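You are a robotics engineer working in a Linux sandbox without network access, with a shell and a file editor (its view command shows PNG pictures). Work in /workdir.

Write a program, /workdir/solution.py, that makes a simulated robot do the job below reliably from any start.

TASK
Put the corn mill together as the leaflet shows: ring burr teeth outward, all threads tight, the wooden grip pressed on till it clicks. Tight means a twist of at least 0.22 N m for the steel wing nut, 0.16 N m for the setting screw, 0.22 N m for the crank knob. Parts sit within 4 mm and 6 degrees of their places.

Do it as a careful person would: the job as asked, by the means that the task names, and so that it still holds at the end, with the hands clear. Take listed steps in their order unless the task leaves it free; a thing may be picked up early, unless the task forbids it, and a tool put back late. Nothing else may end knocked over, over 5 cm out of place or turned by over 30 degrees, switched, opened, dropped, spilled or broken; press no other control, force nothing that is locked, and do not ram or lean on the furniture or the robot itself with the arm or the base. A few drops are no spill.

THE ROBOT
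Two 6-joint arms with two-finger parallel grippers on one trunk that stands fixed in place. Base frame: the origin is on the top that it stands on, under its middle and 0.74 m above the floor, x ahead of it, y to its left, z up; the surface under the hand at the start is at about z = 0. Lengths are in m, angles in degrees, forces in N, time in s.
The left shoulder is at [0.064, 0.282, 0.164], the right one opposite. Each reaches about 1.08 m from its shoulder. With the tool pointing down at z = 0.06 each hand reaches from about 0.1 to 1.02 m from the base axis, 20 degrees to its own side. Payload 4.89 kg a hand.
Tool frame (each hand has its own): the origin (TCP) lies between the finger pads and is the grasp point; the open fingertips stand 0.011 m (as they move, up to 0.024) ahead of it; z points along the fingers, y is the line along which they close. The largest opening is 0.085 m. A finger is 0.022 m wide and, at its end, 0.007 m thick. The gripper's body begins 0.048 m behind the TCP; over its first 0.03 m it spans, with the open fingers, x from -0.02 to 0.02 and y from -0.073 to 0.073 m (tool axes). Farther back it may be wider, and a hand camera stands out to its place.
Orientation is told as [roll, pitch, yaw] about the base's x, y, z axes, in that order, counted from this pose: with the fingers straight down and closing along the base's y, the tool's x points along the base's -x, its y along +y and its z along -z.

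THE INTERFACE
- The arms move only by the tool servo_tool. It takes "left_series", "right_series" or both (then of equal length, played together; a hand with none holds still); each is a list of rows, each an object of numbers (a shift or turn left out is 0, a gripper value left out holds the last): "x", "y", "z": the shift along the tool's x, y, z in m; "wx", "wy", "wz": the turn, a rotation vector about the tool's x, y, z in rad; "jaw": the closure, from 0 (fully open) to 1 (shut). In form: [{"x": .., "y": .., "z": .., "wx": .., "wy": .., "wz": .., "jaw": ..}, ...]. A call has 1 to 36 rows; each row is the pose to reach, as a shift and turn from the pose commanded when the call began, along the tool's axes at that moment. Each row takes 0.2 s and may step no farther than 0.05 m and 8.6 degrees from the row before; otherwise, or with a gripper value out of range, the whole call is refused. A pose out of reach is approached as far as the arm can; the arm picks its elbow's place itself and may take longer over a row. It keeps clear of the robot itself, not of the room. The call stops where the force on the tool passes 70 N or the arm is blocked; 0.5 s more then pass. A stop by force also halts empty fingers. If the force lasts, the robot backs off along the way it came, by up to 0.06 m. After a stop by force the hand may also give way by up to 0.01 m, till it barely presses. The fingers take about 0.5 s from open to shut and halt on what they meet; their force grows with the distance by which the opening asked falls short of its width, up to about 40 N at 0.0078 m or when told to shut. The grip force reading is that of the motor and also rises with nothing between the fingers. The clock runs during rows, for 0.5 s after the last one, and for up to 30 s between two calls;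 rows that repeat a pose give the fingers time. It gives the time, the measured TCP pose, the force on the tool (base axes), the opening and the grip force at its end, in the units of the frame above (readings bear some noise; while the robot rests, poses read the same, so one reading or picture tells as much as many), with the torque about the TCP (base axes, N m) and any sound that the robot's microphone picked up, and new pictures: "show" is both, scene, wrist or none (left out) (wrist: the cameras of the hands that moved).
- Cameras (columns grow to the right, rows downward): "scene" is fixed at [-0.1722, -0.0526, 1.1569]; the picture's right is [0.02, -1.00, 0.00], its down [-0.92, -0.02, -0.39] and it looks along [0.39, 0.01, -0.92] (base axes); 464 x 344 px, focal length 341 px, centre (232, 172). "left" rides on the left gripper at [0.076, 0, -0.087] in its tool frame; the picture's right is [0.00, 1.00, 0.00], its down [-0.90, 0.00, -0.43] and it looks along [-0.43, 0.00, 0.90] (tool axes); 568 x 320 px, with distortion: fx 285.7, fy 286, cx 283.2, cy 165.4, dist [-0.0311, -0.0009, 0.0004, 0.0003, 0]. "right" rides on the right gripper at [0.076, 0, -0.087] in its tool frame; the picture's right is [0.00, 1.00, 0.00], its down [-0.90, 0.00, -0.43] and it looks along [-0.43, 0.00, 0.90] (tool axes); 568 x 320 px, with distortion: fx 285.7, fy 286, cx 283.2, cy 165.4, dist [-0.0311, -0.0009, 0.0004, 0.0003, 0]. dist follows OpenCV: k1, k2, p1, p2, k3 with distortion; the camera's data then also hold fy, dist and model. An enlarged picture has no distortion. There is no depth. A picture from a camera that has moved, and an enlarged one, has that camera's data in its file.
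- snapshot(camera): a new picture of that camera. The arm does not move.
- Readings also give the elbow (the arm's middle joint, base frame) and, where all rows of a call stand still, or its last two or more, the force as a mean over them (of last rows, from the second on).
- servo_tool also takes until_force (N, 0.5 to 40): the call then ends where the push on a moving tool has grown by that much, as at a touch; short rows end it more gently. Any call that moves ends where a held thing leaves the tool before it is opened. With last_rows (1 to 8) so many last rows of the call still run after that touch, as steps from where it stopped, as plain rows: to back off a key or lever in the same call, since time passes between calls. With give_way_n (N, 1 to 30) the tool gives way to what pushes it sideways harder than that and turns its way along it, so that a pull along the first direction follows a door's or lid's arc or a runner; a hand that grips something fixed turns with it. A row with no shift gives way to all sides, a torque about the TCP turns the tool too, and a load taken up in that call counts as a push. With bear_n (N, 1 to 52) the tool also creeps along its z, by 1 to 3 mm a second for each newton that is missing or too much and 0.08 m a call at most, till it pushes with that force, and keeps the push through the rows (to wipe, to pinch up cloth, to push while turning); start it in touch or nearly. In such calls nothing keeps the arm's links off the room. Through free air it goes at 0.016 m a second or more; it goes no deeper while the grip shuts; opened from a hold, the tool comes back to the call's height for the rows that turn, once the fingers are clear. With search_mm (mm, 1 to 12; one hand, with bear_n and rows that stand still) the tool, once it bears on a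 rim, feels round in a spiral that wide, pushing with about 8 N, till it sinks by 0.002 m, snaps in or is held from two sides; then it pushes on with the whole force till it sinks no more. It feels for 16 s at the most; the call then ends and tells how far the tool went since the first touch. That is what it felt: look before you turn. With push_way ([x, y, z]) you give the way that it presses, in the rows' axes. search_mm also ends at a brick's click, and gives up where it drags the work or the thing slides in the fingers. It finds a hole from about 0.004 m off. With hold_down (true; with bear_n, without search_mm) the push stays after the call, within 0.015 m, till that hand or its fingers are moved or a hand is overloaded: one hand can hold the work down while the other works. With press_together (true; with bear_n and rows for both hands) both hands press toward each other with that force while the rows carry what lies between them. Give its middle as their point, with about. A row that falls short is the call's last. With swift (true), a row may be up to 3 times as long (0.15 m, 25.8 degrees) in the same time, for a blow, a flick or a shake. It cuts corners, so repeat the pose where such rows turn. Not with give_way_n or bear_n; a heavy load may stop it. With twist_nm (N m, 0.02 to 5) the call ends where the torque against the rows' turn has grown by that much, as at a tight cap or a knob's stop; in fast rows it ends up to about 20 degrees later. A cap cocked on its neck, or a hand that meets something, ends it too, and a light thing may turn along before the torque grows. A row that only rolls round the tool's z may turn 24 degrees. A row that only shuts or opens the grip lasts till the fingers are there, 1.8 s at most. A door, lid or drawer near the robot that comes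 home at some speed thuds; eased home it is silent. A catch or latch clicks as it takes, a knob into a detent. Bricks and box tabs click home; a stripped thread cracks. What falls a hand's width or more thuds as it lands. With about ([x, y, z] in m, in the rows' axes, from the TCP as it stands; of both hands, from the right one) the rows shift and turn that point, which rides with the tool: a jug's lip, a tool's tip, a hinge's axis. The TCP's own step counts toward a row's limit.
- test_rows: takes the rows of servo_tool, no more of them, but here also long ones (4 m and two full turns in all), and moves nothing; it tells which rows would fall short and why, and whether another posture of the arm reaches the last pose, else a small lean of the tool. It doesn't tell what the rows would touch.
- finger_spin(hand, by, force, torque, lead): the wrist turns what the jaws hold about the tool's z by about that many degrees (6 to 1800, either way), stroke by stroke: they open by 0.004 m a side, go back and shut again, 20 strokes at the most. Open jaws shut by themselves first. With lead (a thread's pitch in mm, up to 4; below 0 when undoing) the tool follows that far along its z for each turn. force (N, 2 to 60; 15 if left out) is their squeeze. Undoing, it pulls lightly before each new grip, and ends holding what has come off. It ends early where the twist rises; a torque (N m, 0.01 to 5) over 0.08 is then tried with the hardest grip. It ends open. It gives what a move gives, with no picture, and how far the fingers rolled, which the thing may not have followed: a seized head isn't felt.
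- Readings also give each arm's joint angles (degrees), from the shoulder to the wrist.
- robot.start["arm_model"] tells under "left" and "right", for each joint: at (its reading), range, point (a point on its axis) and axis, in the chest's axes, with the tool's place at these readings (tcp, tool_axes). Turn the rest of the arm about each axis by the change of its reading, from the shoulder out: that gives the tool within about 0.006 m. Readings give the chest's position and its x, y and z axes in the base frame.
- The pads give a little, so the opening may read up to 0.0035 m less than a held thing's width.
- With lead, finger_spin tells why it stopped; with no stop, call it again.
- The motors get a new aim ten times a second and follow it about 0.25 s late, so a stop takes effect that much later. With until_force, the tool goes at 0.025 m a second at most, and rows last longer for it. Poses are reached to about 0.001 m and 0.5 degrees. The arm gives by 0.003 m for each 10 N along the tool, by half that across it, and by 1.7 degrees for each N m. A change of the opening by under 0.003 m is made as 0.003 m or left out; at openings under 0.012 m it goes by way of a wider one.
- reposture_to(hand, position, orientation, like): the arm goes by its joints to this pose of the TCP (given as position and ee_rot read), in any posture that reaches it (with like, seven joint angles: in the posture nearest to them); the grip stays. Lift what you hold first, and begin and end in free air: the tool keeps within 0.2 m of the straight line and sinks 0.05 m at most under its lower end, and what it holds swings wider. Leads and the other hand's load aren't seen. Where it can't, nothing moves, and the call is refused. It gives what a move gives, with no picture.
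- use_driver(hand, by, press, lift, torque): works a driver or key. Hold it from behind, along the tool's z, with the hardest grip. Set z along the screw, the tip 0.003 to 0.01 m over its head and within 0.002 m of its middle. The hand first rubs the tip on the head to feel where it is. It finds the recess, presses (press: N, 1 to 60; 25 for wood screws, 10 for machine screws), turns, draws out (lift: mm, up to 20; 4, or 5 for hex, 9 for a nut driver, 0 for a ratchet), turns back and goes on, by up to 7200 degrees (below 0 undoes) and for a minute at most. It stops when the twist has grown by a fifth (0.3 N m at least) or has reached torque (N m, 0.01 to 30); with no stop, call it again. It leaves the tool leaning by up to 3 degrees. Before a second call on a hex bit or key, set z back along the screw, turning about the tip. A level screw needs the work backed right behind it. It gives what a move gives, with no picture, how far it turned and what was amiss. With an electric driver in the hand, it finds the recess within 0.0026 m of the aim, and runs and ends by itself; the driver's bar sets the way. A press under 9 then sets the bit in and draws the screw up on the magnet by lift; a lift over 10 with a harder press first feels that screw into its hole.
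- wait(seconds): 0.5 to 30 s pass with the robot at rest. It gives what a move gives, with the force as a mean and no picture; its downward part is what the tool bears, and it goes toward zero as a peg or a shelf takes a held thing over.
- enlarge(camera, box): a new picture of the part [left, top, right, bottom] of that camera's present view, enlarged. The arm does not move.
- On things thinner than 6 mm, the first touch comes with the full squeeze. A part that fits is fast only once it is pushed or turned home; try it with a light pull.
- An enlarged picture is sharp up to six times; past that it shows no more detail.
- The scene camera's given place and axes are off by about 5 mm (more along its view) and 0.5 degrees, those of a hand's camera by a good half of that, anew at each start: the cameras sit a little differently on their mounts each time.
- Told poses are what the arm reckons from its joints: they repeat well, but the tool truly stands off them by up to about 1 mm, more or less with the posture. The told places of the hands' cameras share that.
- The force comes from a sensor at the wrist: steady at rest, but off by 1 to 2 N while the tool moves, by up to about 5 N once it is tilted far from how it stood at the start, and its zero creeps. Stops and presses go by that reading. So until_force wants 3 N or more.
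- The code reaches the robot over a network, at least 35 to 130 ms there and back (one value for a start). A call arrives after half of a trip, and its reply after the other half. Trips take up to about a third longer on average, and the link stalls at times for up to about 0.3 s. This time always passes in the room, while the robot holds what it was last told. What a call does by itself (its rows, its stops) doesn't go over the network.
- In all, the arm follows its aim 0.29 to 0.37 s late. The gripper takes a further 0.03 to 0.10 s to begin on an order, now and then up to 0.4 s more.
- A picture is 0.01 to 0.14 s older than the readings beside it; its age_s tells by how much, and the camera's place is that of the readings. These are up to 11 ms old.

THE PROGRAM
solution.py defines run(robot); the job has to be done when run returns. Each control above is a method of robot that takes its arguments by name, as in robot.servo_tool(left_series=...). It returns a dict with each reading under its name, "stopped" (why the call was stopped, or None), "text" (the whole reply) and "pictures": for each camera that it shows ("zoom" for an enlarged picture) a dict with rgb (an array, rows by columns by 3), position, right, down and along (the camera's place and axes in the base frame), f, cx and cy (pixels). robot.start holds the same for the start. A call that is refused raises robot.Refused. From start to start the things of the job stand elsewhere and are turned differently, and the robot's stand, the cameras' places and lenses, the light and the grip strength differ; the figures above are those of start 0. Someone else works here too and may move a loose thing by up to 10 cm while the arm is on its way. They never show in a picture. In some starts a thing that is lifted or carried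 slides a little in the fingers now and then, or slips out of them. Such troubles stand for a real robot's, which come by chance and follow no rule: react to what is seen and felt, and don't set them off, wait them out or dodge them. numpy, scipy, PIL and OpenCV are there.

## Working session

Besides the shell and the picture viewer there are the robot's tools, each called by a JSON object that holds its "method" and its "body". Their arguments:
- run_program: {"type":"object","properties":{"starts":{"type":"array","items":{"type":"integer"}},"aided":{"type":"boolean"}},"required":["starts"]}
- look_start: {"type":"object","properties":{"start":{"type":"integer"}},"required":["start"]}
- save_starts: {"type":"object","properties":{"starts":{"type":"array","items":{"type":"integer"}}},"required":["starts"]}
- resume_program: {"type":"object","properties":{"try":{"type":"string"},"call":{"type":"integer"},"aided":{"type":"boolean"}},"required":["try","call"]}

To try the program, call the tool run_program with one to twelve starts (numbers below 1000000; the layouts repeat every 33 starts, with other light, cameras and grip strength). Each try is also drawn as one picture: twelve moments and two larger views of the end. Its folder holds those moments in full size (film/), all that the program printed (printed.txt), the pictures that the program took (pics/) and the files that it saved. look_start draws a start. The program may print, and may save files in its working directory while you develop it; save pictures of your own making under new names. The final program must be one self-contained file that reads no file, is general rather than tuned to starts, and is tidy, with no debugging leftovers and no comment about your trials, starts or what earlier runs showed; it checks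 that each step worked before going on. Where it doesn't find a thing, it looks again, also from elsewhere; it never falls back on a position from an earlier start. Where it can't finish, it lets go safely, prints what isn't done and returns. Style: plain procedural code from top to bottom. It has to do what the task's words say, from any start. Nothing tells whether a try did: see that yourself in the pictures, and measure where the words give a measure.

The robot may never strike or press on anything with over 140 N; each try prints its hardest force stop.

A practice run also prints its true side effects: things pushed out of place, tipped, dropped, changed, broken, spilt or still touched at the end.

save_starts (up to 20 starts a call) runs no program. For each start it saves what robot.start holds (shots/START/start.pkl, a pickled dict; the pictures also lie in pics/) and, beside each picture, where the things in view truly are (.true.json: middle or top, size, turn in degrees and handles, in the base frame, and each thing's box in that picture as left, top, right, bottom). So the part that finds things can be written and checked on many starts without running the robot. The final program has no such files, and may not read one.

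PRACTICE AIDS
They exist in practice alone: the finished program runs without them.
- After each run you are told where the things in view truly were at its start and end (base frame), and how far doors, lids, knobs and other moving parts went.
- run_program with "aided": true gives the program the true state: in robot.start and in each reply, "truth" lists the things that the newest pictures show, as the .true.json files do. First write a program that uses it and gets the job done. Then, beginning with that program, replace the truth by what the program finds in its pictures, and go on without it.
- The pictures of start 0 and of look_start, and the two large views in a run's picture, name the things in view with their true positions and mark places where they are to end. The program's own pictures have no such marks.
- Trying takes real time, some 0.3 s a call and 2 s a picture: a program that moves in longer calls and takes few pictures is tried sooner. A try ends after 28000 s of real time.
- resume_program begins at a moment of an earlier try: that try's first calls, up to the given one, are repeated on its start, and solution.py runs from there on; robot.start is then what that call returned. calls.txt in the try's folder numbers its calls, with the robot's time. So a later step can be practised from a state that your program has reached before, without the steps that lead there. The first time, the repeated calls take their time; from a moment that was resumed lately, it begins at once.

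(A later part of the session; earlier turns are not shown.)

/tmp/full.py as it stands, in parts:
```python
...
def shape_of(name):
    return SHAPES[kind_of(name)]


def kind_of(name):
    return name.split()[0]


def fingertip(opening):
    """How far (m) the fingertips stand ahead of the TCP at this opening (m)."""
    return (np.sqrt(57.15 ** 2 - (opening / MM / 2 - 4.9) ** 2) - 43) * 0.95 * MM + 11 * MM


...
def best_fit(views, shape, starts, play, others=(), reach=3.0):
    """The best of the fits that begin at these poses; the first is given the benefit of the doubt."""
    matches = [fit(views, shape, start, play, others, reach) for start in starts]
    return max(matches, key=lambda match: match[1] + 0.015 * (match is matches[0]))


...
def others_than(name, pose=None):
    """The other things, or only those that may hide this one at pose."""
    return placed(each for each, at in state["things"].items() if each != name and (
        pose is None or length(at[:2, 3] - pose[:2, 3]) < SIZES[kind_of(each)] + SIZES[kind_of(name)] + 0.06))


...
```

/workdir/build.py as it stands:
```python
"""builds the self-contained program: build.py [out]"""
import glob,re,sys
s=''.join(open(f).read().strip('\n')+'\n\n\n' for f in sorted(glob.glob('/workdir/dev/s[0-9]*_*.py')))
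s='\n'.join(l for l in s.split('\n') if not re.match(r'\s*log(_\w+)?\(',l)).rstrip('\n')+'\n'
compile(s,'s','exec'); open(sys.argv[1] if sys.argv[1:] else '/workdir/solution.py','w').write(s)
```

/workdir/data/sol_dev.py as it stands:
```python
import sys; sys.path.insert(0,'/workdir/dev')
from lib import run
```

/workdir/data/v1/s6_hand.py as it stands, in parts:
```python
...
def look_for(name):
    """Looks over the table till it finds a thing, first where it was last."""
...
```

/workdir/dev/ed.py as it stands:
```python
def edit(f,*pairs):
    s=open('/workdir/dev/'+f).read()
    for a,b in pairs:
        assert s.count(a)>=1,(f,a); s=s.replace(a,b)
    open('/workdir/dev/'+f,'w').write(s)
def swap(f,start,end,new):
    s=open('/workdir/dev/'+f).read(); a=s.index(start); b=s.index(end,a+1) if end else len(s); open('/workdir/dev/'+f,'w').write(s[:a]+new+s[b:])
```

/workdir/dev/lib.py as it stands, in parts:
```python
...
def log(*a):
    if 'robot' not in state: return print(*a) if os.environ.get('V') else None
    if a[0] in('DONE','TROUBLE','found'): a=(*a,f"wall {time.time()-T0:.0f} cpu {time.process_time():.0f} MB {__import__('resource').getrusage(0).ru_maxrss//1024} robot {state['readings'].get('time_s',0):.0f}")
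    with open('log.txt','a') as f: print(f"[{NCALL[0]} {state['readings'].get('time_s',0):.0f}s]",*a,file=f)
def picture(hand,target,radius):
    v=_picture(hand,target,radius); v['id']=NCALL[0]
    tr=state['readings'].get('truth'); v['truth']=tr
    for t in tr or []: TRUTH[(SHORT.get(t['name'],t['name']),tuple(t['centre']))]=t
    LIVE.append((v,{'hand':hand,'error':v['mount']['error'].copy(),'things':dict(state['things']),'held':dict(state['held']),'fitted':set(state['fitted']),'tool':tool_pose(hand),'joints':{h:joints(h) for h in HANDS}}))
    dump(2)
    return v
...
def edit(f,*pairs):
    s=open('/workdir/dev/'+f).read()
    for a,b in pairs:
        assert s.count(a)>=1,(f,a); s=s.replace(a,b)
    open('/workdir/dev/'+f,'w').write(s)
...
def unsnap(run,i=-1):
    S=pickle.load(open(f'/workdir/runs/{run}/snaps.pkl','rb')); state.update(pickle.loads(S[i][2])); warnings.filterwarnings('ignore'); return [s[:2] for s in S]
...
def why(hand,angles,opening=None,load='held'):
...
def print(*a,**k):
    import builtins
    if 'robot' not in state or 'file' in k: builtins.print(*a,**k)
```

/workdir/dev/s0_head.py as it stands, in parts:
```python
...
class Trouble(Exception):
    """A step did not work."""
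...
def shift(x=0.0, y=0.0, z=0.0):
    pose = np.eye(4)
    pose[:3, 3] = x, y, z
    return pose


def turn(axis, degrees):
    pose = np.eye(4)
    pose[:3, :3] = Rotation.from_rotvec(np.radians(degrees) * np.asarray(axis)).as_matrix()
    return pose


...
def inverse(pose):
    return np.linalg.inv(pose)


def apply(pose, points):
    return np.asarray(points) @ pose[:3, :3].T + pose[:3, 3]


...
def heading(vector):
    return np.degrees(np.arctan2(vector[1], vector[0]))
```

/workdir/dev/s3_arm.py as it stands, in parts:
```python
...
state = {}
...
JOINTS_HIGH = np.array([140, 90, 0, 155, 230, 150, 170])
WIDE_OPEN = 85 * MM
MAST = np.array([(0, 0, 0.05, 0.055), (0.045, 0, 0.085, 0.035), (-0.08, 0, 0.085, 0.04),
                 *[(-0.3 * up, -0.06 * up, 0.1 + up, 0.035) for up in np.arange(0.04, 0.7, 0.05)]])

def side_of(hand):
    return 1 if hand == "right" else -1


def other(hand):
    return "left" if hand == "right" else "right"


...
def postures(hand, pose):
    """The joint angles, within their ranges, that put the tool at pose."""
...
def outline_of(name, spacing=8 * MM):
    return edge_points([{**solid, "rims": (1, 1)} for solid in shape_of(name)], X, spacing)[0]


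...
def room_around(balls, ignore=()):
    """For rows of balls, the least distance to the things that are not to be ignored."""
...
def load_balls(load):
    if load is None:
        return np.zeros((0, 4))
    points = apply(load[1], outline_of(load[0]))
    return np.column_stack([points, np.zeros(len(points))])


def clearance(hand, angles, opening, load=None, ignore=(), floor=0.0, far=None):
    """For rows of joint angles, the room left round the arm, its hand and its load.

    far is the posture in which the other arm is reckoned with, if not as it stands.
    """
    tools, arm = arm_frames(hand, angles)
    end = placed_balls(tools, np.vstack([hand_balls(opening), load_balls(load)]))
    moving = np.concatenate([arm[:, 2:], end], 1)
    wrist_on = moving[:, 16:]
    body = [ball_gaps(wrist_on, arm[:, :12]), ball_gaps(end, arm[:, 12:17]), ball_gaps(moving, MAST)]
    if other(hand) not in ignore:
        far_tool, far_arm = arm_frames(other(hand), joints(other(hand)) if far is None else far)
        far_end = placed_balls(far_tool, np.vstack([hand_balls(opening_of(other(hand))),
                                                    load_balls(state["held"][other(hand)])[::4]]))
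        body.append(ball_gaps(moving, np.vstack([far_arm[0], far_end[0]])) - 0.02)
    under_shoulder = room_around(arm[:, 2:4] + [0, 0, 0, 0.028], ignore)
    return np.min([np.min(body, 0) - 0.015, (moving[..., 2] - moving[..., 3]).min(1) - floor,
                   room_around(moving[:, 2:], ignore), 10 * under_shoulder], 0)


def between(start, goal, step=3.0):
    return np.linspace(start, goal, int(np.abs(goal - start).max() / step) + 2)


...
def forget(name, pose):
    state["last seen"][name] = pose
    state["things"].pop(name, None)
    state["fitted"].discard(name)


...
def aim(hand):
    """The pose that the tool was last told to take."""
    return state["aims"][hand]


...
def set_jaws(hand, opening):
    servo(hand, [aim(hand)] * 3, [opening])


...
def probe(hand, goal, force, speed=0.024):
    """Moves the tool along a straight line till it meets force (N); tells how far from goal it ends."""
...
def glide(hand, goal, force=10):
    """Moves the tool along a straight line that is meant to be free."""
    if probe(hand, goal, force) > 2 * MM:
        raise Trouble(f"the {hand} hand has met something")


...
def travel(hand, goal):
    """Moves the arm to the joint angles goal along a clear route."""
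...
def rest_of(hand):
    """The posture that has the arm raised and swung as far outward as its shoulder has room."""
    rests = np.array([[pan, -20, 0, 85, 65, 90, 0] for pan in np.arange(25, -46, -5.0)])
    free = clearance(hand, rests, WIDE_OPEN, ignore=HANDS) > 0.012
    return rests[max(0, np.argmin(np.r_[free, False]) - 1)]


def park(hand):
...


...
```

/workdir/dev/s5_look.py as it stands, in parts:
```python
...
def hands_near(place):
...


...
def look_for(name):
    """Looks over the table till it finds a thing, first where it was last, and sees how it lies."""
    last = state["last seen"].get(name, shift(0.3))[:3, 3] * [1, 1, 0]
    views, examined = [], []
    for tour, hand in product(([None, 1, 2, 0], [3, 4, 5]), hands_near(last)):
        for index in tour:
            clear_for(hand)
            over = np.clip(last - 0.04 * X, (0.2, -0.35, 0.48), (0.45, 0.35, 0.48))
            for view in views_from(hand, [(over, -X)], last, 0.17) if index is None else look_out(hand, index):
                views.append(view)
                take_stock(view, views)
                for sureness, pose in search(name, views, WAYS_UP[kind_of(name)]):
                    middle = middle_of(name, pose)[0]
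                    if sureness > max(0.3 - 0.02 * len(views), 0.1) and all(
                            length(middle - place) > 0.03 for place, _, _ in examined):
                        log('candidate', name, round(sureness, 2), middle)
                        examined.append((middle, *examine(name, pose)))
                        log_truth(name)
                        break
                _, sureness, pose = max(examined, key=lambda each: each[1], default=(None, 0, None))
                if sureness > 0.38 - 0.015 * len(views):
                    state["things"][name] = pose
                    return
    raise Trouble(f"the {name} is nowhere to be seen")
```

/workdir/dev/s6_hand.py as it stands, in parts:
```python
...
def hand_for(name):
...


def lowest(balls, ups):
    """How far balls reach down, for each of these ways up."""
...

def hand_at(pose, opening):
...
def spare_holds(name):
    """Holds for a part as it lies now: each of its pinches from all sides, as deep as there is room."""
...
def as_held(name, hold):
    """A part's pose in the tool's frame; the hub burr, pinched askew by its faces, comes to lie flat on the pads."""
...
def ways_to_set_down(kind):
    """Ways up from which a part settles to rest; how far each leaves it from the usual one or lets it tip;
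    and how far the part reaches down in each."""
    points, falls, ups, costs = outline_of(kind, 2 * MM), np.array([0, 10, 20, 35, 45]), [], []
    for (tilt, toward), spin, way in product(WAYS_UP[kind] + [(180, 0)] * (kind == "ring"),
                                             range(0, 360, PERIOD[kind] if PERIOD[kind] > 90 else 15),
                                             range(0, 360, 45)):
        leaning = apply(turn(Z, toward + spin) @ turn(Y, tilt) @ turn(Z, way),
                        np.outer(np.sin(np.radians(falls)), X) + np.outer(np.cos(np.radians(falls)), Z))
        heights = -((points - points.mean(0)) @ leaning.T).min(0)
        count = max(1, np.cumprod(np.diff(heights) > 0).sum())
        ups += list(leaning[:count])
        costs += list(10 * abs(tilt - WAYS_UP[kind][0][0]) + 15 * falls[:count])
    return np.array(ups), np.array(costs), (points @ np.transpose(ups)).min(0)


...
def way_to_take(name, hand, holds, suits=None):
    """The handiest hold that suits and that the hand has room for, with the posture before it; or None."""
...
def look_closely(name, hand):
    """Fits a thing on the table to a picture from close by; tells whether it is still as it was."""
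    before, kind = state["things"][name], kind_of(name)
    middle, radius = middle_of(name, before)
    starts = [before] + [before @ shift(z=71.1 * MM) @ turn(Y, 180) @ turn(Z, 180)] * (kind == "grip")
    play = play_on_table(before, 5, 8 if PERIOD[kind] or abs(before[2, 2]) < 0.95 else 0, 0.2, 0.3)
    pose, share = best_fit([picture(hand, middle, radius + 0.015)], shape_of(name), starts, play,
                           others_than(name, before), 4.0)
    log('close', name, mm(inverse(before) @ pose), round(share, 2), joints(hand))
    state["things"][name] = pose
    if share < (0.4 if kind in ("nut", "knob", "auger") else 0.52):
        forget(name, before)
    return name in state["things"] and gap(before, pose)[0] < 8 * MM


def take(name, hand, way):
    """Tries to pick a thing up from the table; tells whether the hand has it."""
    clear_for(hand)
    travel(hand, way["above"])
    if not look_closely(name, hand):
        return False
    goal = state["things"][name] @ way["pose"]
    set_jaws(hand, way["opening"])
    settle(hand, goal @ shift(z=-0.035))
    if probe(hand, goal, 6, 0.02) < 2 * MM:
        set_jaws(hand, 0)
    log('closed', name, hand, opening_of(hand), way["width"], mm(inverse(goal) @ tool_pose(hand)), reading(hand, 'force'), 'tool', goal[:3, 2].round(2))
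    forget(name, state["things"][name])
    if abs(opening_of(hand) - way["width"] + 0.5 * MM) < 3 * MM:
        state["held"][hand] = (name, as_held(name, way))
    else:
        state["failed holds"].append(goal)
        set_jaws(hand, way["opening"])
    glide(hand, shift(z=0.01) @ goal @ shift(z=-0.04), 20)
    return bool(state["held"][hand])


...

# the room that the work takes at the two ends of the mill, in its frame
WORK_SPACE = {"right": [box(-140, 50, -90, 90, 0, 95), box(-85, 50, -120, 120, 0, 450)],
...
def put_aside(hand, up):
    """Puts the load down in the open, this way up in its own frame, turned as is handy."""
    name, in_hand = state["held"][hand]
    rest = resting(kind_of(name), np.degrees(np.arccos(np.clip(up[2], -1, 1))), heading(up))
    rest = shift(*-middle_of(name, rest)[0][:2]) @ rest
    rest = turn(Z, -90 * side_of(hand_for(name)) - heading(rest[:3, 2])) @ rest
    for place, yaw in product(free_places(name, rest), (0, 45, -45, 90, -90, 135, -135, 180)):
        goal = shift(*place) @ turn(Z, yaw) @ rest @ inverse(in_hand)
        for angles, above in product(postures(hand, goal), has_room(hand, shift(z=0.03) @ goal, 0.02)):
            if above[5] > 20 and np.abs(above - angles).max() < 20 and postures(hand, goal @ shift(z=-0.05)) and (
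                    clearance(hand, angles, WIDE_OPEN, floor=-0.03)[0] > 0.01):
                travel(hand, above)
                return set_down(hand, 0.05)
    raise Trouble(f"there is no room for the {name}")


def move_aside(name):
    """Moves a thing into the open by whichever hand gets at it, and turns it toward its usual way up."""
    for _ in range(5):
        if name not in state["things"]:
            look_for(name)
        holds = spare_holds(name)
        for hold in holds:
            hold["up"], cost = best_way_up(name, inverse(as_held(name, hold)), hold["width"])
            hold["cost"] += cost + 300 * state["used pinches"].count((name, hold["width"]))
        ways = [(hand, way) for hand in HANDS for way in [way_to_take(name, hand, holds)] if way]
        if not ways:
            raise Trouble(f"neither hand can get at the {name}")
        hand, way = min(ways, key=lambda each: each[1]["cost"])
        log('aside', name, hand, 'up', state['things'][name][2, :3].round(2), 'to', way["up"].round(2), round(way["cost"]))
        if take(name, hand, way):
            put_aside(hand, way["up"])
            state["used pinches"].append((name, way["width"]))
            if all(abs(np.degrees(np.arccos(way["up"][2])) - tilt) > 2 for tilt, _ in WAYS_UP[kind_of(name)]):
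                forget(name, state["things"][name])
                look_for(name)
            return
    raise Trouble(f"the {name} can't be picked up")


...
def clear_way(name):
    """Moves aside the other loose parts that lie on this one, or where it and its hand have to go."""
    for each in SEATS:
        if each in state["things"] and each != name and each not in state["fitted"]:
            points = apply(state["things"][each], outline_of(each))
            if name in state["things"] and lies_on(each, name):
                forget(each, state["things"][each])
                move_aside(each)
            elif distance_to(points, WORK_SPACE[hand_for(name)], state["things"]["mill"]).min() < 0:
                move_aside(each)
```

```bash
cd /workdir/dev && python - <<'E'
from ed import edit, swap
edit('s3_arm.py',
 ('''    under_shoulder = room_around(arm[:, 2:4] + [0, 0, 0, 0.028], ignore)
''','''    if "mill" in state["things"]:
        body.append((apply(inverse(state["things"]["mill"]), moving[..., :3])[..., 1] - moving[..., 3]).min(1) + WALL)
    under_shoulder = room_around(arm[:, 2:4] + [0, 0, 0, 0.028], ignore)
'''),
 ('''WIDE_OPEN = 85 * MM
''','''WIDE_OPEN = 85 * MM
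WALL = 0.505  # how far behind the mill's axis the wall stands
'''))
edit('s6_hand.py',
 ('''    points, falls, ups, costs = outline_of(kind, 2 * MM), np.array([0, 10, 20, 35, 45]), [], []
''','''    points, ups, costs = outline_of(kind, 2 * MM), [], []
    falls = np.array([0, 10, 20, 35, 45] + [60] * (kind in ("yoke", "crank")))
'''),
 ('''    pose, share = best_fit([picture(hand, middle, radius + 0.015)], shape_of(name), starts, play,
                           others_than(name, before), 4.0)
''','''    views = [picture(hand, middle, radius + 0.015)]
    pose, share = max([best_fit(views, shape_of(name), starts, play, others_than(name, before), reach)
                       for reach in (4.0, 1.5)], key=lambda match: match[1])
'''),
 ('''    if probe(hand, goal, 6, 0.02) < 2 * MM:
        set_jaws(hand, 0)
''','''    if probe(hand, goal, 6, 0.02) < 2 * MM:
        set_jaws(hand, way["width"] - 8 * MM)
'''),
 ('''        state["held"][hand] = (name, as_held(name, way))
''','''        state["held"][hand] = (name, as_held(name, way))
        set_jaws(hand, 0)
'''),
 ('''def move_aside(name):
''','''def ways_to_push(name):
    """Where shut fingertips can begin to push a part over the table, and which way; the most promising first."""
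    balls, options = load_balls((name, state["things"][name])), []
    foot = np.r_[balls[:, :2].mean(0), max(balls[:, 2].min(), 0)]
    for yaw in range(0, 360, 15):
        way = apply(turn(Z, yaw), X)
        rooms = room_around(np.array([balls + far * np.r_[way, 0] for far in np.linspace(0, PUSH, 7)]), [name])
        behind = foot + way * (((balls[:, :3] - foot) @ way).min() - 0.013)
        for (lean, toward), spin in product([(0, 0), *product((20, 40), range(0, 360, 45))], (90, -90, 0, 180)):
            tool = turn(apply(turn(Z, toward), X), lean) @ turn(Z, yaw + spin) @ turn(X, 180) @ shift(z=-fingertip(0))
            tool = shift(*behind) @ shift(z=1.5 * MM - lowest(hand_at(tool, 0), Z)[0]) @ tool
            if rooms.min() > min(rooms[0], 3 * MM) - MM:
                options.append((0.0003 * lean + 0.01 * (spin % 180 == 0) - rooms[-1], tool, way))
    return [option[1:] for option in sorted(options, key=lambda option: option[0])]


def push_out(name):
    """Pushes a part that lies too close to something to be pinched a little way into the open."""
    for (tool, way), hand in product(ways_to_push(name), hands_near(state["things"][name][:3, 3])):
        above, end = tool @ shift(z=-0.05), shift(*PUSH * way) @ tool
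        for path in product(*[postures(hand, pose) for pose in (above, tool, end)]):
            far = rest_of(other(hand))
            if np.ptp(path, axis=0).max() < 30 and min(
                    *clearance(hand, between(*path[:2]), 0, None, (), -0.02, far),
                    *clearance(hand, between(*path[1:]), 0, None, [name], -0.02, far)) > 1.5 * MM:
                log('push out', name, hand, way.round(2), tool[:3, 2].round(2))
                park(other(hand))
                set_jaws(hand, 0)
                travel(hand, path[0])
                glide(hand, tool, 5)
                forget(name, shift(*PUSH * way) @ state["things"][name])
                probe(hand, end, 8)
                return glide(hand, shift(*-5 * MM * way) @ aim(hand) @ shift(z=-0.05))
    raise Trouble(f"neither hand can get at the {name}")


def move_aside(name):
'''),
 ('''            raise Trouble(f"neither hand can get at the {name}")
        hand, way = min(''','''            return push_out(name)
        hand, way = min('''),
 ('''# the room that the work takes''','''PUSH = 0.06
# the room that the work takes'''))
edit('s5_look.py',
 ('''                if sureness > 0.38 - 0.015 * len(views):
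''','''                if sureness > (0.38 - 0.015 * len(views)) * (0.66 if kind_of(name) == "nut" else 1):
'''))
E
cat > t_push.py <<'E'
from lib import *
import lib,time,sys
for f in ('park','set_jaws','travel','glide','probe'): setattr(lib,f,lambda *a,**k:None)
lib.log=lambda *a:print('   ',*a)
for run in ('037_start34','037_start36','037_start38','037_start43','037_start49'):
    tags=unsnap(run); seen=set()
    for i,(t,c) in enumerate(tags):
        if 'neither' in t and t not in seen:
            seen.add(t); unsnap(run,i); n=t.split('at the ')[1]; t0=time.time()
            p=state['things'][n]; b=load_balls((n,p))
            near=sorted((round(float(room_around(b[None],[m for m in state['things'] if m!=k])[0])*1e3),k) for k in state['things'] if k!=n)[:3]
            print(run,n,p[:3,3].round(3),near)
            try: push_out(n); q=state['last seen'][n]; print('    room after',room_around(load_balls((n,q))[None]))
            except Trouble as e: print('   ',e); continue
            state['things'][n]=q
            H=spare_holds(n); print('    ways',[bool(way_to_take(n,h,H)) for h in HANDS],round(time.time()-t0,1))
E
python t_push.py; python t_hold.py yoke,crank
```

```text
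037_start34 nut 1 [ 0.477 -0.318  0.01 ] [(13, 'auger'), (55, 'block'), (60, 'crank')]
    push out nut 1 right [-0.87  0.5   0.  ] [-0.    0.34 -0.94]
    room after [0.05]
    ways [True, True] 1.2
037_start36 knob [0.503 0.25  0.007] [(-1, 'crank'), (60, 'auger'), (60, 'block')]
    push out knob left [0.5  0.87 0.  ] [ 0.    0.34 -0.94]
    room after [0.0423]
    ways [True, True] 9.3
037_start38 hub [ 0.201 -0.142  0.016] [(-2, 'ring'), (60, 'auger'), (60, 'block')]
    neither hand can get at the hub
037_start43 nut 1 [ 0.323 -0.397  0.007] [(15, 'block'), (60, 'auger'), (60, 'crank')]
    push out nut 1 right [ 0.71 -0.71  0.  ] [ 0. -0. -1.]
    room after [0.0555]
    ways [False, True] 0.4
037_start43 screw [ 0.446 -0.136  0.008] [(22, 'auger'), (38, 'ring'), (60, 'block')]
    push out screw right [0.26 0.97 0.  ] [ 0.  0. -1.]
    room after [0.0464]
    ways [True, True] 0.3
037_start49 screw [ 0.551 -0.135  0.009] [(0, 'leaflet'), (21, 'auger'), (60, 'block')]
    push out screw right [-0.26  0.97  0.  ] [ 0.24 -0.24 -0.94]
    room after [0.0091]
    ways [False, False] 1.6
yoke (0, 0) D0/28 r w28 pick0 up0 put0  0.1s | D0/28 r w28 pick0 up0 put0  0.1s | D0/28 r w28 pick0 up0 put0  0.1s
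yoke (104, 0) -r w8 pick20 up35 put60  0.1s | -r w8 pick20 up35 put60  0.1s | -r w8 pick20 up35 put60  0.1s
yoke (180, 0) -r w28 pick0 up180 put0  0.1s | -r w28 pick0 up180 put0  0.2s | -r w28 pick0 up180 put0  0.2s
crank (0, 0) D0/16 l w16 pick0 up0 put0  0.1s | D0/16 l w16 pick0 up0 put0  0.1s | D0/16 l w16 pick0 up0 put0  0.1s
crank (90, 89) -l w10 pick1 up35 put55  0.1s | -l w10 pick45 up0 put45  0.2s | -l w10 pick30 up0 put60  0.1s
crank (90, -89) -l w10 pick1 up35 put55  0.1s | -l w10 pick30 up0 put60  0.1s | -l w10 pick30 up0 put60  0.1s
crank (156, 180) -l w10 pick60 up35 put61  0.2s | -l w10 pick61 up45 put56  0.2s | -l w10 pick60 up35 put61  0.2s
```

```bash
cd /workdir/dev && python - <<'E'
from ed import edit, swap
edit('s6_hand.py',('[60] * (kind in','[60, 70] * (kind in'),
('''            return push_out(name)
''','''            push_out(name)
            return look_for(name)
'''),
('''    for each in SEATS:
        if each in state["things"] and each != name''','''    for each in 2 * list(SEATS):
        if each in state["things"] and each != name'''))
E
python t_hold.py yoke,crank
python - <<'E'
from lib import *
tags=unsnap('037_start38'); i=[k for k,t in enumerate(tags) if 'neither' in t[0]][0]; unsnap('037_start38',i)
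print(state['things']['hub'],state['things']['ring'][:3,3],state['things']['mill'][:3,3])
W=ways_to_push('hub'); print(len(W))
from collections import Counter
c=Counter()
for tool,way in W[:400]:
    for h in HANDS:
        for a in postures(h,tool): c[(h,why(h,a,0,None).split()[0])]+=1
print(c)
E
```

```text
yoke (0, 0) D0/28 r w28 pick0 up0 put0  0.2s | D0/28 r w28 pick0 up0 put0  0.1s | D0/28 r w28 pick0 up0 put0  0.2s
yoke (104, 0) -r w8 pick20 up35 put60  0.1s | -r w8 pick20 up35 put60  0.1s | -r w8 pick20 up35 put60  0.1s
yoke (180, 0) -r w28 pick60 up60 put60  0.3s | -r w28 pick0 up180 put0  0.3s | -r w28 pick60 up60 put60  0.3s
crank (0, 0) D0/16 l w16 pick0 up0 put0  0.1s | D0/16 l w16 pick0 up0 put0  0.1s | D0/16 l w16 pick0 up0 put0  0.1s
crank (90, 89) -l w10 pick1 up35 put55  0.1s | -l w10 pick45 up0 put45  0.2s | -l w10 pick30 up0 put60  0.1s
crank (90, -89) -l w10 pick1 up35 put55  0.1s | -l w10 pick30 up0 put60  0.1s | -l w10 pick30 up0 put60  0.1s
crank (156, 180) -l w10 pick60 up35 put61  0.4s | -l w16 pick45 up60 put51  0.2s | -l w10 pick60 up35 put61  0.2s
[[-0.8372 -0.5468 -0.0103  0.2009]
 [-0.5468  0.8373  0.0005 -0.1416]
 [ 0.0084  0.006  -0.9999  0.0165]
 [ 0.      0.      0.      1.    ]] [ 0.1955 -0.111   0.0022] [0.3332 0.0318 0.1349]
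1632
Counter({('left', 'other'): 541, ('right', 'ring'): 239, ('right', 'floor'): 166, ('right', 'hub'): 134, ('right', 'mill'): 39, ('right', 'self1'): 10, ('right', 'mast'): 4})
```

```bash
cd /workdir/dev && python - <<'E'
from ed import edit, swap
edit('s6_hand.py',
('''    rest = turn(Z, -90 * side_of(hand_for(name)) - heading(rest[:3, 2])) @ rest
''','''    times_moved = sum(each == name for each, _ in state["used pinches"])
    rest = turn(Z, 50 * times_moved - 90 * side_of(hand_for(name)) - heading(rest[:3, 2])) @ rest
'''))
E
cd /workdir; python build.py /tmp/s.py && python -m pyflakes /tmp/s.py; wc /tmp/s.py; cp data/sol_dev.py solution.py; nproc; free -g; df -h /workdir | tail -1
```

```text
  2124  12717 100299 /tmp/s.py
2
               total        used        free      shared  buff/cache   available
Mem:               3           0           3           0           0           3
Swap:              0           0           0
/dev/vda        252G  4.0G   78G   5% /
python3.13: No module named pyflakes
```

{"method": "run_program", "body": {"starts": [33,34,35,37,39,42,43,45,47,48,49,52], "aided": true}}

```text
start 33: the program ran to its end; ended at 2121 s after 960 calls; force stops 0; side effects: none; picture: runs/038_start33/film.png
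truly, at the start (base frame, m): ring burr middle [0.256, -0.049, 0.005], turned 62.0 degrees; mill auger middle [0.503, -0.059, 0.02], turned -3.0 degrees; hub burr middle [0.09, -0.17, 0.015], turned 20.0 degrees; mill yoke middle [0.395, -0.14, 0.01], turned 33.0 degrees; corn mill crank middle [0.211, 0.255, 0.03], turned 57.0 degrees; corn hopper middle [0.529, 0.355, 0.045], turned 99.0 degrees; steel wing nut middle [0.232, 0.05, 0.009], turned 72.0 degrees; steel wing nut middle [0.178, 0.132, 0.009], turned 166.0 degrees; setting screw middle [0.376, -0.384, 0.009], turned -38.0 degrees; crank knob middle [0.445, 0.133, 0.01], turned -18.0 degrees; crank grip middle [0.305, 0.485, 0.015], turned 172.0 degrees
truly, at the end (base frame, m): ring burr middle [0.347, 0.079, 0.134], turned 1.0 degrees; mill auger middle [0.346, 0.145, 0.134], turned -179.0 degrees; hub burr middle [0.347, 0.057, 0.134], turned 1.0 degrees; mill yoke middle [0.349, 0.025, 0.134], turned 94.0 degrees; corn hopper middle [0.347, 0.141, 0.214], turned -155.0 degrees; steel wing nut middle [0.286, 0.016, 0.135], turned 1.0 degrees; setting screw middle [0.349, 0.019, 0.134], turned 1.0 degrees; crank knob middle [0.348, 0.232, 0.136], turned 1.0 degrees

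start 34: the program ran to its end; ended at 1885 s after 881 calls; force stops 0; side effects: none; picture: runs/038_start34/film.png
truly, at the start (base frame, m): ring burr middle [0.367, -0.13, 0.005], turned 148.0 degrees; mill auger middle [0.504, -0.244, 0.02], turned 19.0 degrees; hub burr middle [0.222, -0.421, 0.015], turned -121.0 degrees; mill yoke middle [0.149, 0.024, 0.01], turned 20.0 degrees; corn mill crank middle [0.117, 0.204, 0.03], turned -123.0 degrees; corn hopper middle [0.53, 0.305, 0.045], turned 65.0 degrees; steel wing nut middle [0.553, 0.108, 0.009], turned 37.0 degrees; steel wing nut middle [0.224, 0.015, 0.009], turned -97.0 degrees; setting screw middle [0.252, -0.167, 0.009], turned -152.0 degrees; crank knob middle [0.375, 0.261, 0.01], turned -70.0 degrees; crank grip middle [0.353, 0.183, 0.015], turned -2.0 degrees; leaflet middle [0.681, -0.186, 0.133], turned -87.0 degrees
truly, at the end (base frame, m): ring burr middle [0.364, -0.033, 0.134], turned 2.0 degrees; mill auger middle [0.362, 0.032, 0.134], turned -178.0 degrees; hub burr middle [0.365, -0.055, 0.134], turned 2.0 degrees; mill yoke middle [0.367, -0.088, 0.134], turned -78.0 degrees; corn mill crank middle [0.361, 0.125, 0.087], turned -178.0 degrees; corn hopper middle [0.362, 0.028, 0.214], turned 96.0 degrees; steel wing nut middle [0.305, -0.098, 0.135], turned 2.0 degrees; steel wing nut middle [0.429, -0.093, 0.135], turned 2.0 degrees; setting screw middle [0.367, -0.094, 0.134], turned 2.0 degrees; crank knob middle [0.361, 0.119, 0.132], turned 2.0 degrees; crank grip middle [0.362, 0.145, 0.039], turned 2.0 degrees

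start 35: the program ran to its end; ended at 1802 s after 780 calls; force stops 0; side effects: none; picture: runs/038_start35/film.png
truly, at the start (base frame, m): ring burr middle [0.494, 0.026, 0.005], turned -23.0 degrees; mill auger middle [0.459, -0.174, 0.02], turned -11.0 degrees; hub burr middle [0.29, -0.263, 0.015], turned 178.0 degrees; mill yoke middle [0.222, -0.08, 0.01], turned 176.0 degrees; corn mill crank middle [0.146, 0.075, 0.03], turned 174.0 degrees; corn hopper middle [0.305, 0.235, 0.045], turned 109.0 degrees; steel wing nut middle [0.336, -0.149, 0.009], turned 117.0 degrees; steel wing nut middle [0.322, -0.056, 0.009], turned 44.0 degrees; setting screw middle [0.189, -0.331, 0.009], turned -64.0 degrees; crank knob middle [0.253, 0.439, 0.01], turned 37.0 degrees; crank grip middle [0.433, 0.326, 0.015], turned 65.0 degrees; leaflet middle [0.68, -0.284, 0.133], turned -89.0 degrees
truly, at the end (base frame, m): ring burr middle [0.372, 0.006, 0.134], turned 175.0 degrees; mill auger middle [0.378, 0.071, 0.134], turned 175.0 degrees; hub burr middle [0.37, -0.015, 0.134], turned -5.0 degrees; mill yoke middle [0.367, -0.048, 0.134], turned 85.0 degrees; corn hopper middle [0.377, 0.068, 0.214], turned -151.0 degrees; steel wing nut middle [0.428, -0.061, 0.135], turned -5.0 degrees; steel wing nut middle [0.305, -0.05, 0.135], turned 175.0 degrees; setting screw middle [0.367, -0.054, 0.134], turned -5.0 degrees; crank grip middle [0.39, 0.184, 0.039], turned -5.0 degrees

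start 37: the program ran to its end; ended at 2163 s after 978 calls; force stops 0; side effects: none; picture: runs/038_start37/film.png
truly, at the start (base frame, m): ring burr middle [0.255, 0.262, 0.005], turned -145.0 degrees; mill auger middle [0.405, -0.104, 0.02], turned 28.0 degrees; hub burr middle [0.123, -0.131, 0.015], turned -115.0 degrees; mill yoke middle [0.482, -0.329, 0.01], turned -22.0 degrees; corn mill crank middle [0.124, 0.152, 0.03], turned 78.0 degrees; corn hopper middle [0.446, 0.398, 0.045], turned 90.0 degrees; steel wing nut middle [0.513, 0.123, 0.009], turned 70.0 degrees; steel wing nut middle [0.505, 0.033, 0.009], turned -104.0 degrees; setting screw middle [0.351, -0.338, 0.008], turned 39.0 degrees; crank knob middle [0.362, 0.204, 0.01], turned 99.0 degrees; crank grip middle [0.416, 0.252, 0.015], turned -92.0 degrees; leaflet middle [0.667, -0.094, 0.133], turned -95.0 degrees
truly, at the end (base frame, m): ring burr middle [0.34, 0.054, 0.134], turned 179.0 degrees; mill auger middle [0.341, 0.119, 0.134], turned 179.0 degrees; hub burr middle [0.339, 0.032, 0.134], turned 179.0 degrees; mill yoke middle [0.339, -0.001, 0.134], turned 31.0 degrees; corn mill crank middle [0.344, 0.212, 0.088], turned -124.0 degrees; corn hopper middle [0.341, 0.116, 0.214], turned -165.0 degrees; steel wing nut middle [0.4, -0.01, 0.135], turned -1.0 degrees; steel wing nut middle [0.276, -0.007, 0.135], turned -1.0 degrees; setting screw middle [0.339, -0.007, 0.134], turned -1.0 degrees; crank knob middle [0.346, 0.206, 0.135], turned -1.0 degrees; crank grip middle [0.344, 0.232, 0.039], turned -1.0 degrees

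start 39: the program ran to its end; ended at 1736 s after 768 calls; force stops 0; side effects: none; picture: runs/038_start39/film.png
truly, at the start (base frame, m): ring burr middle [0.301, -0.164, 0.005], turned -177.0 degrees; mill auger middle [0.428, -0.243, 0.02], turned 0.0 degrees; hub burr middle [0.08, -0.257, 0.015], turned 40.0 degrees; mill yoke middle [0.503, -0.145, 0.01], turned -169.0 degrees; corn mill crank middle [0.45, 0.282, 0.03], turned -15.0 degrees; corn hopper middle [0.416, 0.16, 0.045], turned 167.0 degrees; steel wing nut middle [0.461, 0.039, 0.009], turned 126.0 degrees; steel wing nut middle [0.09, 0.039, 0.009], turned -94.0 degrees; setting screw middle [0.247, -0.432, 0.009], turned 121.0 degrees; crank knob middle [0.192, 0.187, 0.01], turned 153.0 degrees; crank grip middle [0.318, 0.373, 0.015], turned -44.0 degrees; leaflet middle [0.666, -0.218, 0.133], turned -95.0 degrees; screw block middle [0.366, -0.427, 0.018], turned -90.0 degrees
truly, at the end (base frame, m): ring burr middle [0.346, -0.051, 0.134], turned 0.0 degrees; mill auger middle [0.347, 0.014, 0.134], turned -180.0 degrees; hub burr middle [0.346, -0.073, 0.134], turned -180.0 degrees; mill yoke middle [0.347, -0.106, 0.134], turned 50.0 degrees; corn mill crank middle [0.348, 0.107, 0.087], turned -180.0 degrees; corn hopper middle [0.347, 0.011, 0.214], turned -162.0 degrees; steel wing nut middle [0.284, -0.114, 0.135], turned 0.0 degrees; steel wing nut middle [0.408, -0.114, 0.135], turned 0.0 degrees; setting screw middle [0.347, -0.112, 0.134], turned 0.0 degrees; crank knob middle [0.349, 0.101, 0.132], turned 0.0 degrees; crank grip middle [0.35, 0.127, 0.039], turned 0.0 degrees

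start 42: the program ran to its end; ended at 1829 s after 848 calls; force stops 0; side effects: none; picture: runs/038_start42/film.png
truly, at the start (base frame, m): ring burr middle [0.222, -0.081, 0.005], turned 151.0 degrees; mill auger middle [0.482, -0.198, 0.02], turned 9.0 degrees; hub burr middle [0.244, -0.31, 0.015], turned 165.0 degrees; mill yoke middle [0.39, -0.25, 0.01], turned 35.0 degrees; corn mill crank middle [0.134, 0.202, 0.03], turned -4.0 degrees; corn hopper middle [0.422, 0.276, 0.045], turned 131.0 degrees; steel wing nut middle [0.433, 0.143, 0.009], turned 30.0 degrees; steel wing nut middle [0.159, 0.01, 0.009], turned -45.0 degrees; setting screw middle [0.383, -0.425, 0.008], turned 58.0 degrees; crank knob middle [0.484, 0.031, 0.01], turned -32.0 degrees; crank grip middle [0.29, 0.391, 0.015], turned 152.0 degrees; leaflet middle [0.669, -0.234, 0.133], turned -91.0 degrees; screw block middle [0.437, -0.393, 0.018], turned -69.0 degrees
truly, at the end (base frame, m): ring burr middle [0.341, -0.024, 0.134], turned 7.0 degrees; mill auger middle [0.333, 0.041, 0.134], turned -173.0 degrees; hub burr middle [0.343, -0.046, 0.134], turned 7.0 degrees; mill yoke middle [0.348, -0.078, 0.134], turned 110.0 degrees; corn mill crank middle [0.324, 0.134, 0.087], turned -174.0 degrees; corn hopper middle [0.334, 0.038, 0.214], turned 168.0 degrees; steel wing nut middle [0.41, -0.079, 0.135], turned -173.0 degrees; steel wing nut middle [0.286, -0.093, 0.135], turned 7.0 degrees; setting screw middle [0.349, -0.084, 0.134], turned 7.0 degrees; crank knob middle [0.321, 0.127, 0.136], turned -173.0 degrees; crank grip middle [0.323, 0.154, 0.039], turned 7.0 degrees

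start 43: the program ran to its end; ended at 1977 s after 927 calls; force stops 2, the hardest at 115 N; side effects: none; picture: runs/038_start43/film.png
truly, at the start (base frame, m): ring burr middle [0.14, 0.006, 0.005], turned 30.0 degrees; mill auger middle [0.449, -0.187, 0.02], turned -2.0 degrees; hub burr middle [0.319, -0.04, 0.015], turned 166.0 degrees; mill yoke middle [0.267, -0.189, 0.01], turned 26.0 degrees; corn mill crank middle [0.467, 0.238, 0.03], turned 153.0 degrees; corn hopper middle [0.381, 0.392, 0.045], turned 111.0 degrees; steel wing nut middle [0.531, 0.054, 0.009], turned -178.0 degrees; steel wing nut middle [0.478, 0.068, 0.009], turned -20.0 degrees; setting screw middle [0.16, -0.188, 0.009], turned -2.0 degrees; crank knob middle [0.35, 0.208, 0.01], turned -157.0 degrees; crank grip middle [0.185, 0.148, 0.015], turned -166.0 degrees
truly, at the end (base frame, m): ring burr middle [0.337, 0.039, 0.134], turned 177.0 degrees; mill auger middle [0.341, 0.104, 0.134], turned 178.0 degrees; hub burr middle [0.336, 0.017, 0.134], turned -3.0 degrees; mill yoke middle [0.334, -0.016, 0.134], turned 83.0 degrees; corn mill crank middle [0.346, 0.197, 0.087], turned 177.0 degrees; corn hopper middle [0.34, 0.101, 0.214], turned -59.0 degrees; steel wing nut middle [0.273, -0.02, 0.135], turned -3.0 degrees; steel wing nut middle [0.396, -0.026, 0.135], turned -3.0 degrees; setting screw middle [0.334, -0.022, 0.134], turned -3.0 degrees; crank knob middle [0.345, 0.191, 0.131], turned 177.0 degrees; crank grip middle [0.348, 0.217, 0.039], turned -3.0 degrees

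start 45: the program ran to its end; ended at 142 s after 46 calls; force stops 0; side effects: none; picture: runs/038_start45/film.png
truly, at the start (base frame, m): ring burr middle [0.232, -0.218, 0.005], turned 88.0 degrees; mill auger middle [0.402, -0.268, 0.02], turned -3.0 degrees; hub burr middle [0.22, -0.369, 0.015], turned -62.0 degrees; mill yoke middle [0.381, -0.109, 0.01], turned 113.0 degrees; corn mill crank middle [0.333, 0.134, 0.03], turned -12.0 degrees; corn hopper middle [0.122, 0.159, 0.045], turned -163.0 degrees; steel wing nut middle [0.201, -0.02, 0.009], turned 165.0 degrees; steel wing nut middle [0.248, 0.042, 0.009], turned -109.0 degrees; setting screw middle [0.444, -0.414, 0.009], turned -37.0 degrees; crank knob middle [0.461, 0.278, 0.01], turned 76.0 degrees; screw block middle [0.36, -0.442, 0.018], turned -92.0 degrees; leaflet middle [0.616, -0.201, 0.133], turned -85.0 degrees
truly, at the end (base frame, m): ring burr middle [0.232, -0.218, 0.005], turned 88.0 degrees; mill auger middle [0.402, -0.268, 0.02], turned -3.0 degrees; hub burr middle [0.22, -0.369, 0.015], turned -62.0 degrees; mill yoke middle [0.381, -0.109, 0.01], turned 113.0 degrees; corn mill crank middle [0.333, 0.134, 0.03], turned -12.0 degrees; steel wing nut middle [0.201, -0.02, 0.009], turned 165.0 degrees; steel wing nut middle [0.248, 0.042, 0.009], turned -109.0 degrees; setting screw middle [0.444, -0.414, 0.009], turned -37.0 degrees; crank knob middle [0.461, 0.278, 0.01], turned 76.0 degrees

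start 47: the program ran to its end; ended at 1939 s after 924 calls; force stops 0; side effects: none; picture: runs/038_start47/film.png
truly, at the start (base frame, m): mill auger middle [0.419, -0.159, 0.02], turned 19.0 degrees; mill yoke middle [0.305, -0.109, 0.01], turned -6.0 degrees; corn mill crank middle [0.137, 0.072, 0.03], turned 87.0 degrees; corn hopper middle [0.512, 0.288, 0.045], turned -141.0 degrees; steel wing nut middle [0.453, 0.17, 0.009], turned -112.0 degrees; setting screw middle [0.39, -0.319, 0.009], turned -62.0 degrees; crank knob middle [0.418, 0.005, 0.01], turned -20.0 degrees; crank grip middle [0.314, 0.497, 0.015], turned -16.0 degrees; leaflet middle [0.616, -0.134, 0.133], turned -93.0 degrees
truly, at the end (base frame, m): ring burr middle [0.337, 0.062, 0.134], turned -7.0 degrees; mill auger middle [0.345, 0.127, 0.134], turned 173.0 degrees; hub burr middle [0.334, 0.041, 0.134], turned 173.0 degrees; mill yoke middle [0.33, 0.008, 0.134], turned -99.0 degrees; corn mill crank middle [0.357, 0.22, 0.087], turned 173.0 degrees; corn hopper middle [0.344, 0.124, 0.214], turned -103.0 degrees; steel wing nut middle [0.391, -0.007, 0.135], turned -7.0 degrees; crank knob middle [0.356, 0.214, 0.137], turned -7.0 degrees; crank grip middle [0.361, 0.239, 0.039], turned -7.0 degrees

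start 48: the program ran to its end; ended at 2066 s after 945 calls; force stops 0; side effects: none; picture: runs/038_start48/film.png
truly, at the start (base frame, m): ring burr middle [0.11, 0.161, 0.005], turned -145.0 degrees; mill auger middle [0.422, -0.131, 0.02], turned 28.0 degrees; hub burr middle [0.113, -0.281, 0.015], turned -138.0 degrees; mill yoke middle [0.185, -0.102, 0.01], turned -53.0 degrees; corn mill crank middle [0.234, 0.298, 0.03], turned -25.0 degrees; corn hopper middle [0.409, 0.242, 0.045], turned -147.0 degrees; steel wing nut middle [0.524, 0.131, 0.009], turned 165.0 degrees; setting screw middle [0.429, -0.423, 0.009], turned 176.0 degrees; crank knob middle [0.236, 0.205, 0.01], turned 34.0 degrees; crank grip middle [0.383, 0.468, 0.015], turned -156.0 degrees; leaflet middle [0.678, -0.2, 0.133], turned -87.0 degrees
truly, at the end (base frame, m): ring burr middle [0.314, 0.027, 0.134], turned 5.0 degrees; mill auger middle [0.308, 0.092, 0.134], turned 5.0 degrees; hub burr middle [0.315, 0.005, 0.134], turned -175.0 degrees; mill yoke middle [0.319, -0.028, 0.134], turned 147.0 degrees; corn mill crank middle [0.3, 0.185, 0.088], turned -166.0 degrees; corn hopper middle [0.309, 0.088, 0.214], turned 102.0 degrees; steel wing nut middle [0.257, -0.041, 0.135], turned 5.0 degrees; setting screw middle [0.32, -0.034, 0.134], turned 5.0 degrees; crank knob middle [0.298, 0.179, 0.132], turned -175.0 degrees; crank grip middle [0.299, 0.205, 0.039], turned 4.0 degrees

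start 49: the program ran to its end; ended at 2110 s after 934 calls; force stops 0; side effects: none; picture: runs/038_start49/film.png
truly, at the start (base frame, m): ring burr middle [0.144, 0.137, 0.005], turned 144.0 degrees; mill auger middle [0.495, -0.143, 0.02], turned 18.0 degrees; hub burr middle [0.136, -0.257, 0.015], turned -33.0 degrees; mill yoke middle [0.209, -0.105, 0.01], turned 135.0 degrees; corn mill crank middle [0.508, 0.166, 0.03], turned 75.0 degrees; corn hopper middle [0.456, 0.353, 0.045], turned -132.0 degrees; steel wing nut middle [0.192, 0.301, 0.009], turned 8.0 degrees; steel wing nut middle [0.219, 0.033, 0.009], turned -101.0 degrees; setting screw middle [0.453, 0.003, 0.009], turned -16.0 degrees; crank knob middle [0.324, 0.24, 0.01], turned -3.0 degrees; crank grip middle [0.209, 0.4, 0.015], turned 37.0 degrees
truly, at the end (base frame, m): ring burr middle [0.335, 0.068, 0.134], turned -174.0 degrees; mill auger middle [0.328, 0.133, 0.134], turned 7.0 degrees; hub burr middle [0.338, 0.046, 0.134], turned 7.0 degrees; mill yoke middle [0.343, 0.014, 0.134], turned 146.0 degrees; corn mill crank middle [0.317, 0.226, 0.088], turned -18.0 degrees; corn hopper middle [0.329, 0.13, 0.214], turned 173.0 degrees; steel wing nut middle [0.281, -0.001, 0.135], turned -174.0 degrees; steel wing nut middle [0.404, 0.013, 0.135], turned -174.0 degrees; setting screw middle [0.343, 0.008, 0.134], turned 6.0 degrees; crank knob middle [0.321, 0.22, 0.136], turned 7.0 degrees; crank grip middle [0.315, 0.246, 0.039], turned 6.0 degrees

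start 52: the program ran to its end; ended at 1898 s after 895 calls; force stops 0; side effects: none; picture: runs/038_start52/film.png
truly, at the start (base frame, m): ring burr middle [0.146, -0.066, 0.005], turned -138.0 degrees; mill auger middle [0.493, -0.239, 0.02], turned 10.0 degrees; hub burr middle [0.294, -0.324, 0.015], turned 2.0 degrees; mill yoke middle [0.361, -0.173, 0.01], turned 172.0 degrees; corn mill crank middle [0.535, 0.091, 0.03], turned 11.0 degrees; corn hopper middle [0.236, 0.235, 0.045], turned -169.0 degrees; steel wing nut middle [0.222, 0.091, 0.009], turned 128.0 degrees; steel wing nut middle [0.152, -0.236, 0.009], turned -105.0 degrees; setting screw middle [0.406, -0.349, 0.032], turned -10.0 degrees; crank knob middle [0.466, -0.019, 0.01], turned -3.0 degrees; crank grip middle [0.24, 0.416, 0.015], turned 146.0 degrees; leaflet middle [0.667, -0.268, 0.133], turned -83.0 degrees; screw block middle [0.407, -0.314, 0.018], turned -108.0 degrees
truly, at the end (base frame, m): ring burr middle [0.349, -0.032, 0.134], turned 4.0 degrees; mill auger middle [0.345, 0.033, 0.134], turned -176.0 degrees; hub burr middle [0.35, -0.054, 0.134], turned 4.0 degrees; mill yoke middle [0.353, -0.087, 0.134], turned 15.0 degrees; corn mill crank middle [0.341, 0.126, 0.087], turned -176.0 degrees; corn hopper middle [0.346, 0.03, 0.214], turned -166.0 degrees; steel wing nut middle [0.415, -0.091, 0.135], turned 4.0 degrees; setting screw middle [0.354, -0.093, 0.134], turned -176.0 degrees; crank knob middle [0.337, 0.12, 0.136], turned -176.0 degrees; crank grip middle [0.342, 0.146, 0.039], turned -177.0 degrees
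```

```bash
cd /workdir; for d in runs/038_start*; do echo "== $d $(grep -c DONE $d/log.txt) done"; grep -E "TROUBLE|CRASH|leant|force on|push out|blocked|crack" $d/log.txt | sed 's/ wall .*//' | cut -c1-220; done
```

```text
== runs/038_start33 11 done
[65 154s] TROUBLE the ring has slipped out of the fingers
[376 796s] TROUBLE the nut 2 has slipped out of the fingers
[608 1318s] TROUBLE the crank has slipped out of the fingers
[674 1480s] TROUBLE the knob has slipped out of the fingers
[837 1861s] TROUBLE the grip has slipped out of the fingers
== runs/038_start34 11 done
== runs/038_start35 11 done
== runs/038_start37 11 done
[459 972s] push out screw right [0.26 0.97 0.  ] [-0.45  0.45 -0.77]
[496 1063s] push out screw right [-0.26  0.97  0.  ] [-0.24  0.24 -0.94]
== runs/038_start39 11 done
[154 343s] TROUBLE the right hand has met something
== runs/038_start42 11 done
== runs/038_start43 11 done
[55 131s] TROUBLE the hub has slipped out of the fingers
[161 361s] TROUBLE the hub has slipped out of the fingers
[561 1192s]   call 561 servo_tool {} ['stopped in row 1 (right hand): the force on the tool passed its limit at 89 N (the readings are from after the stop); the commanded pose is now the measured one']
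[563 1194s]   call 563 wait {'seconds': 0.5} ['stopped (right hand): the force on the tool passed its limit at 115 N (the readings are from after the stop); the commanded pose is now the measured one']
[886 1892s] TROUBLE the hopper has slipped out of the fingers
== runs/038_start45 0 done
[44 106s] TROUBLE neither hand can get at the yoke
[44 106s] TROUBLE neither hand can get at the yoke
[44 106s] TROUBLE neither hand can get at the yoke
[44 106s] TROUBLE neither hand can get at the yoke
[44 106s] TROUBLE neither hand can get at the yoke
[44 106s] TROUBLE neither hand can get at the yoke
[44 106s] TROUBLE neither hand can get at the yoke
[44 106s] TROUBLE neither hand can get at the yoke
[44 106s] TROUBLE neither hand can get at the yoke
[44 106s] TROUBLE neither hand can get at the yoke
[44 106s] TROUBLE the ring could not be fitted
== runs/038_start47 11 done
[195 434s] TROUBLE it found no way there; nothing moved
== runs/038_start48 11 done
[244 555s] TROUBLE the yoke has slipped out of the fingers
[628 1376s] TROUBLE the hopper has slipped out of the fingers
[906 1988s] TROUBLE the hopper has slipped out of the fingers
== runs/038_start49 11 done
[855 1938s] TROUBLE the hopper is not seen in the fingers
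[889 2012s] TROUBLE the hopper is not seen in the fingers
== runs/038_start52 11 done
```

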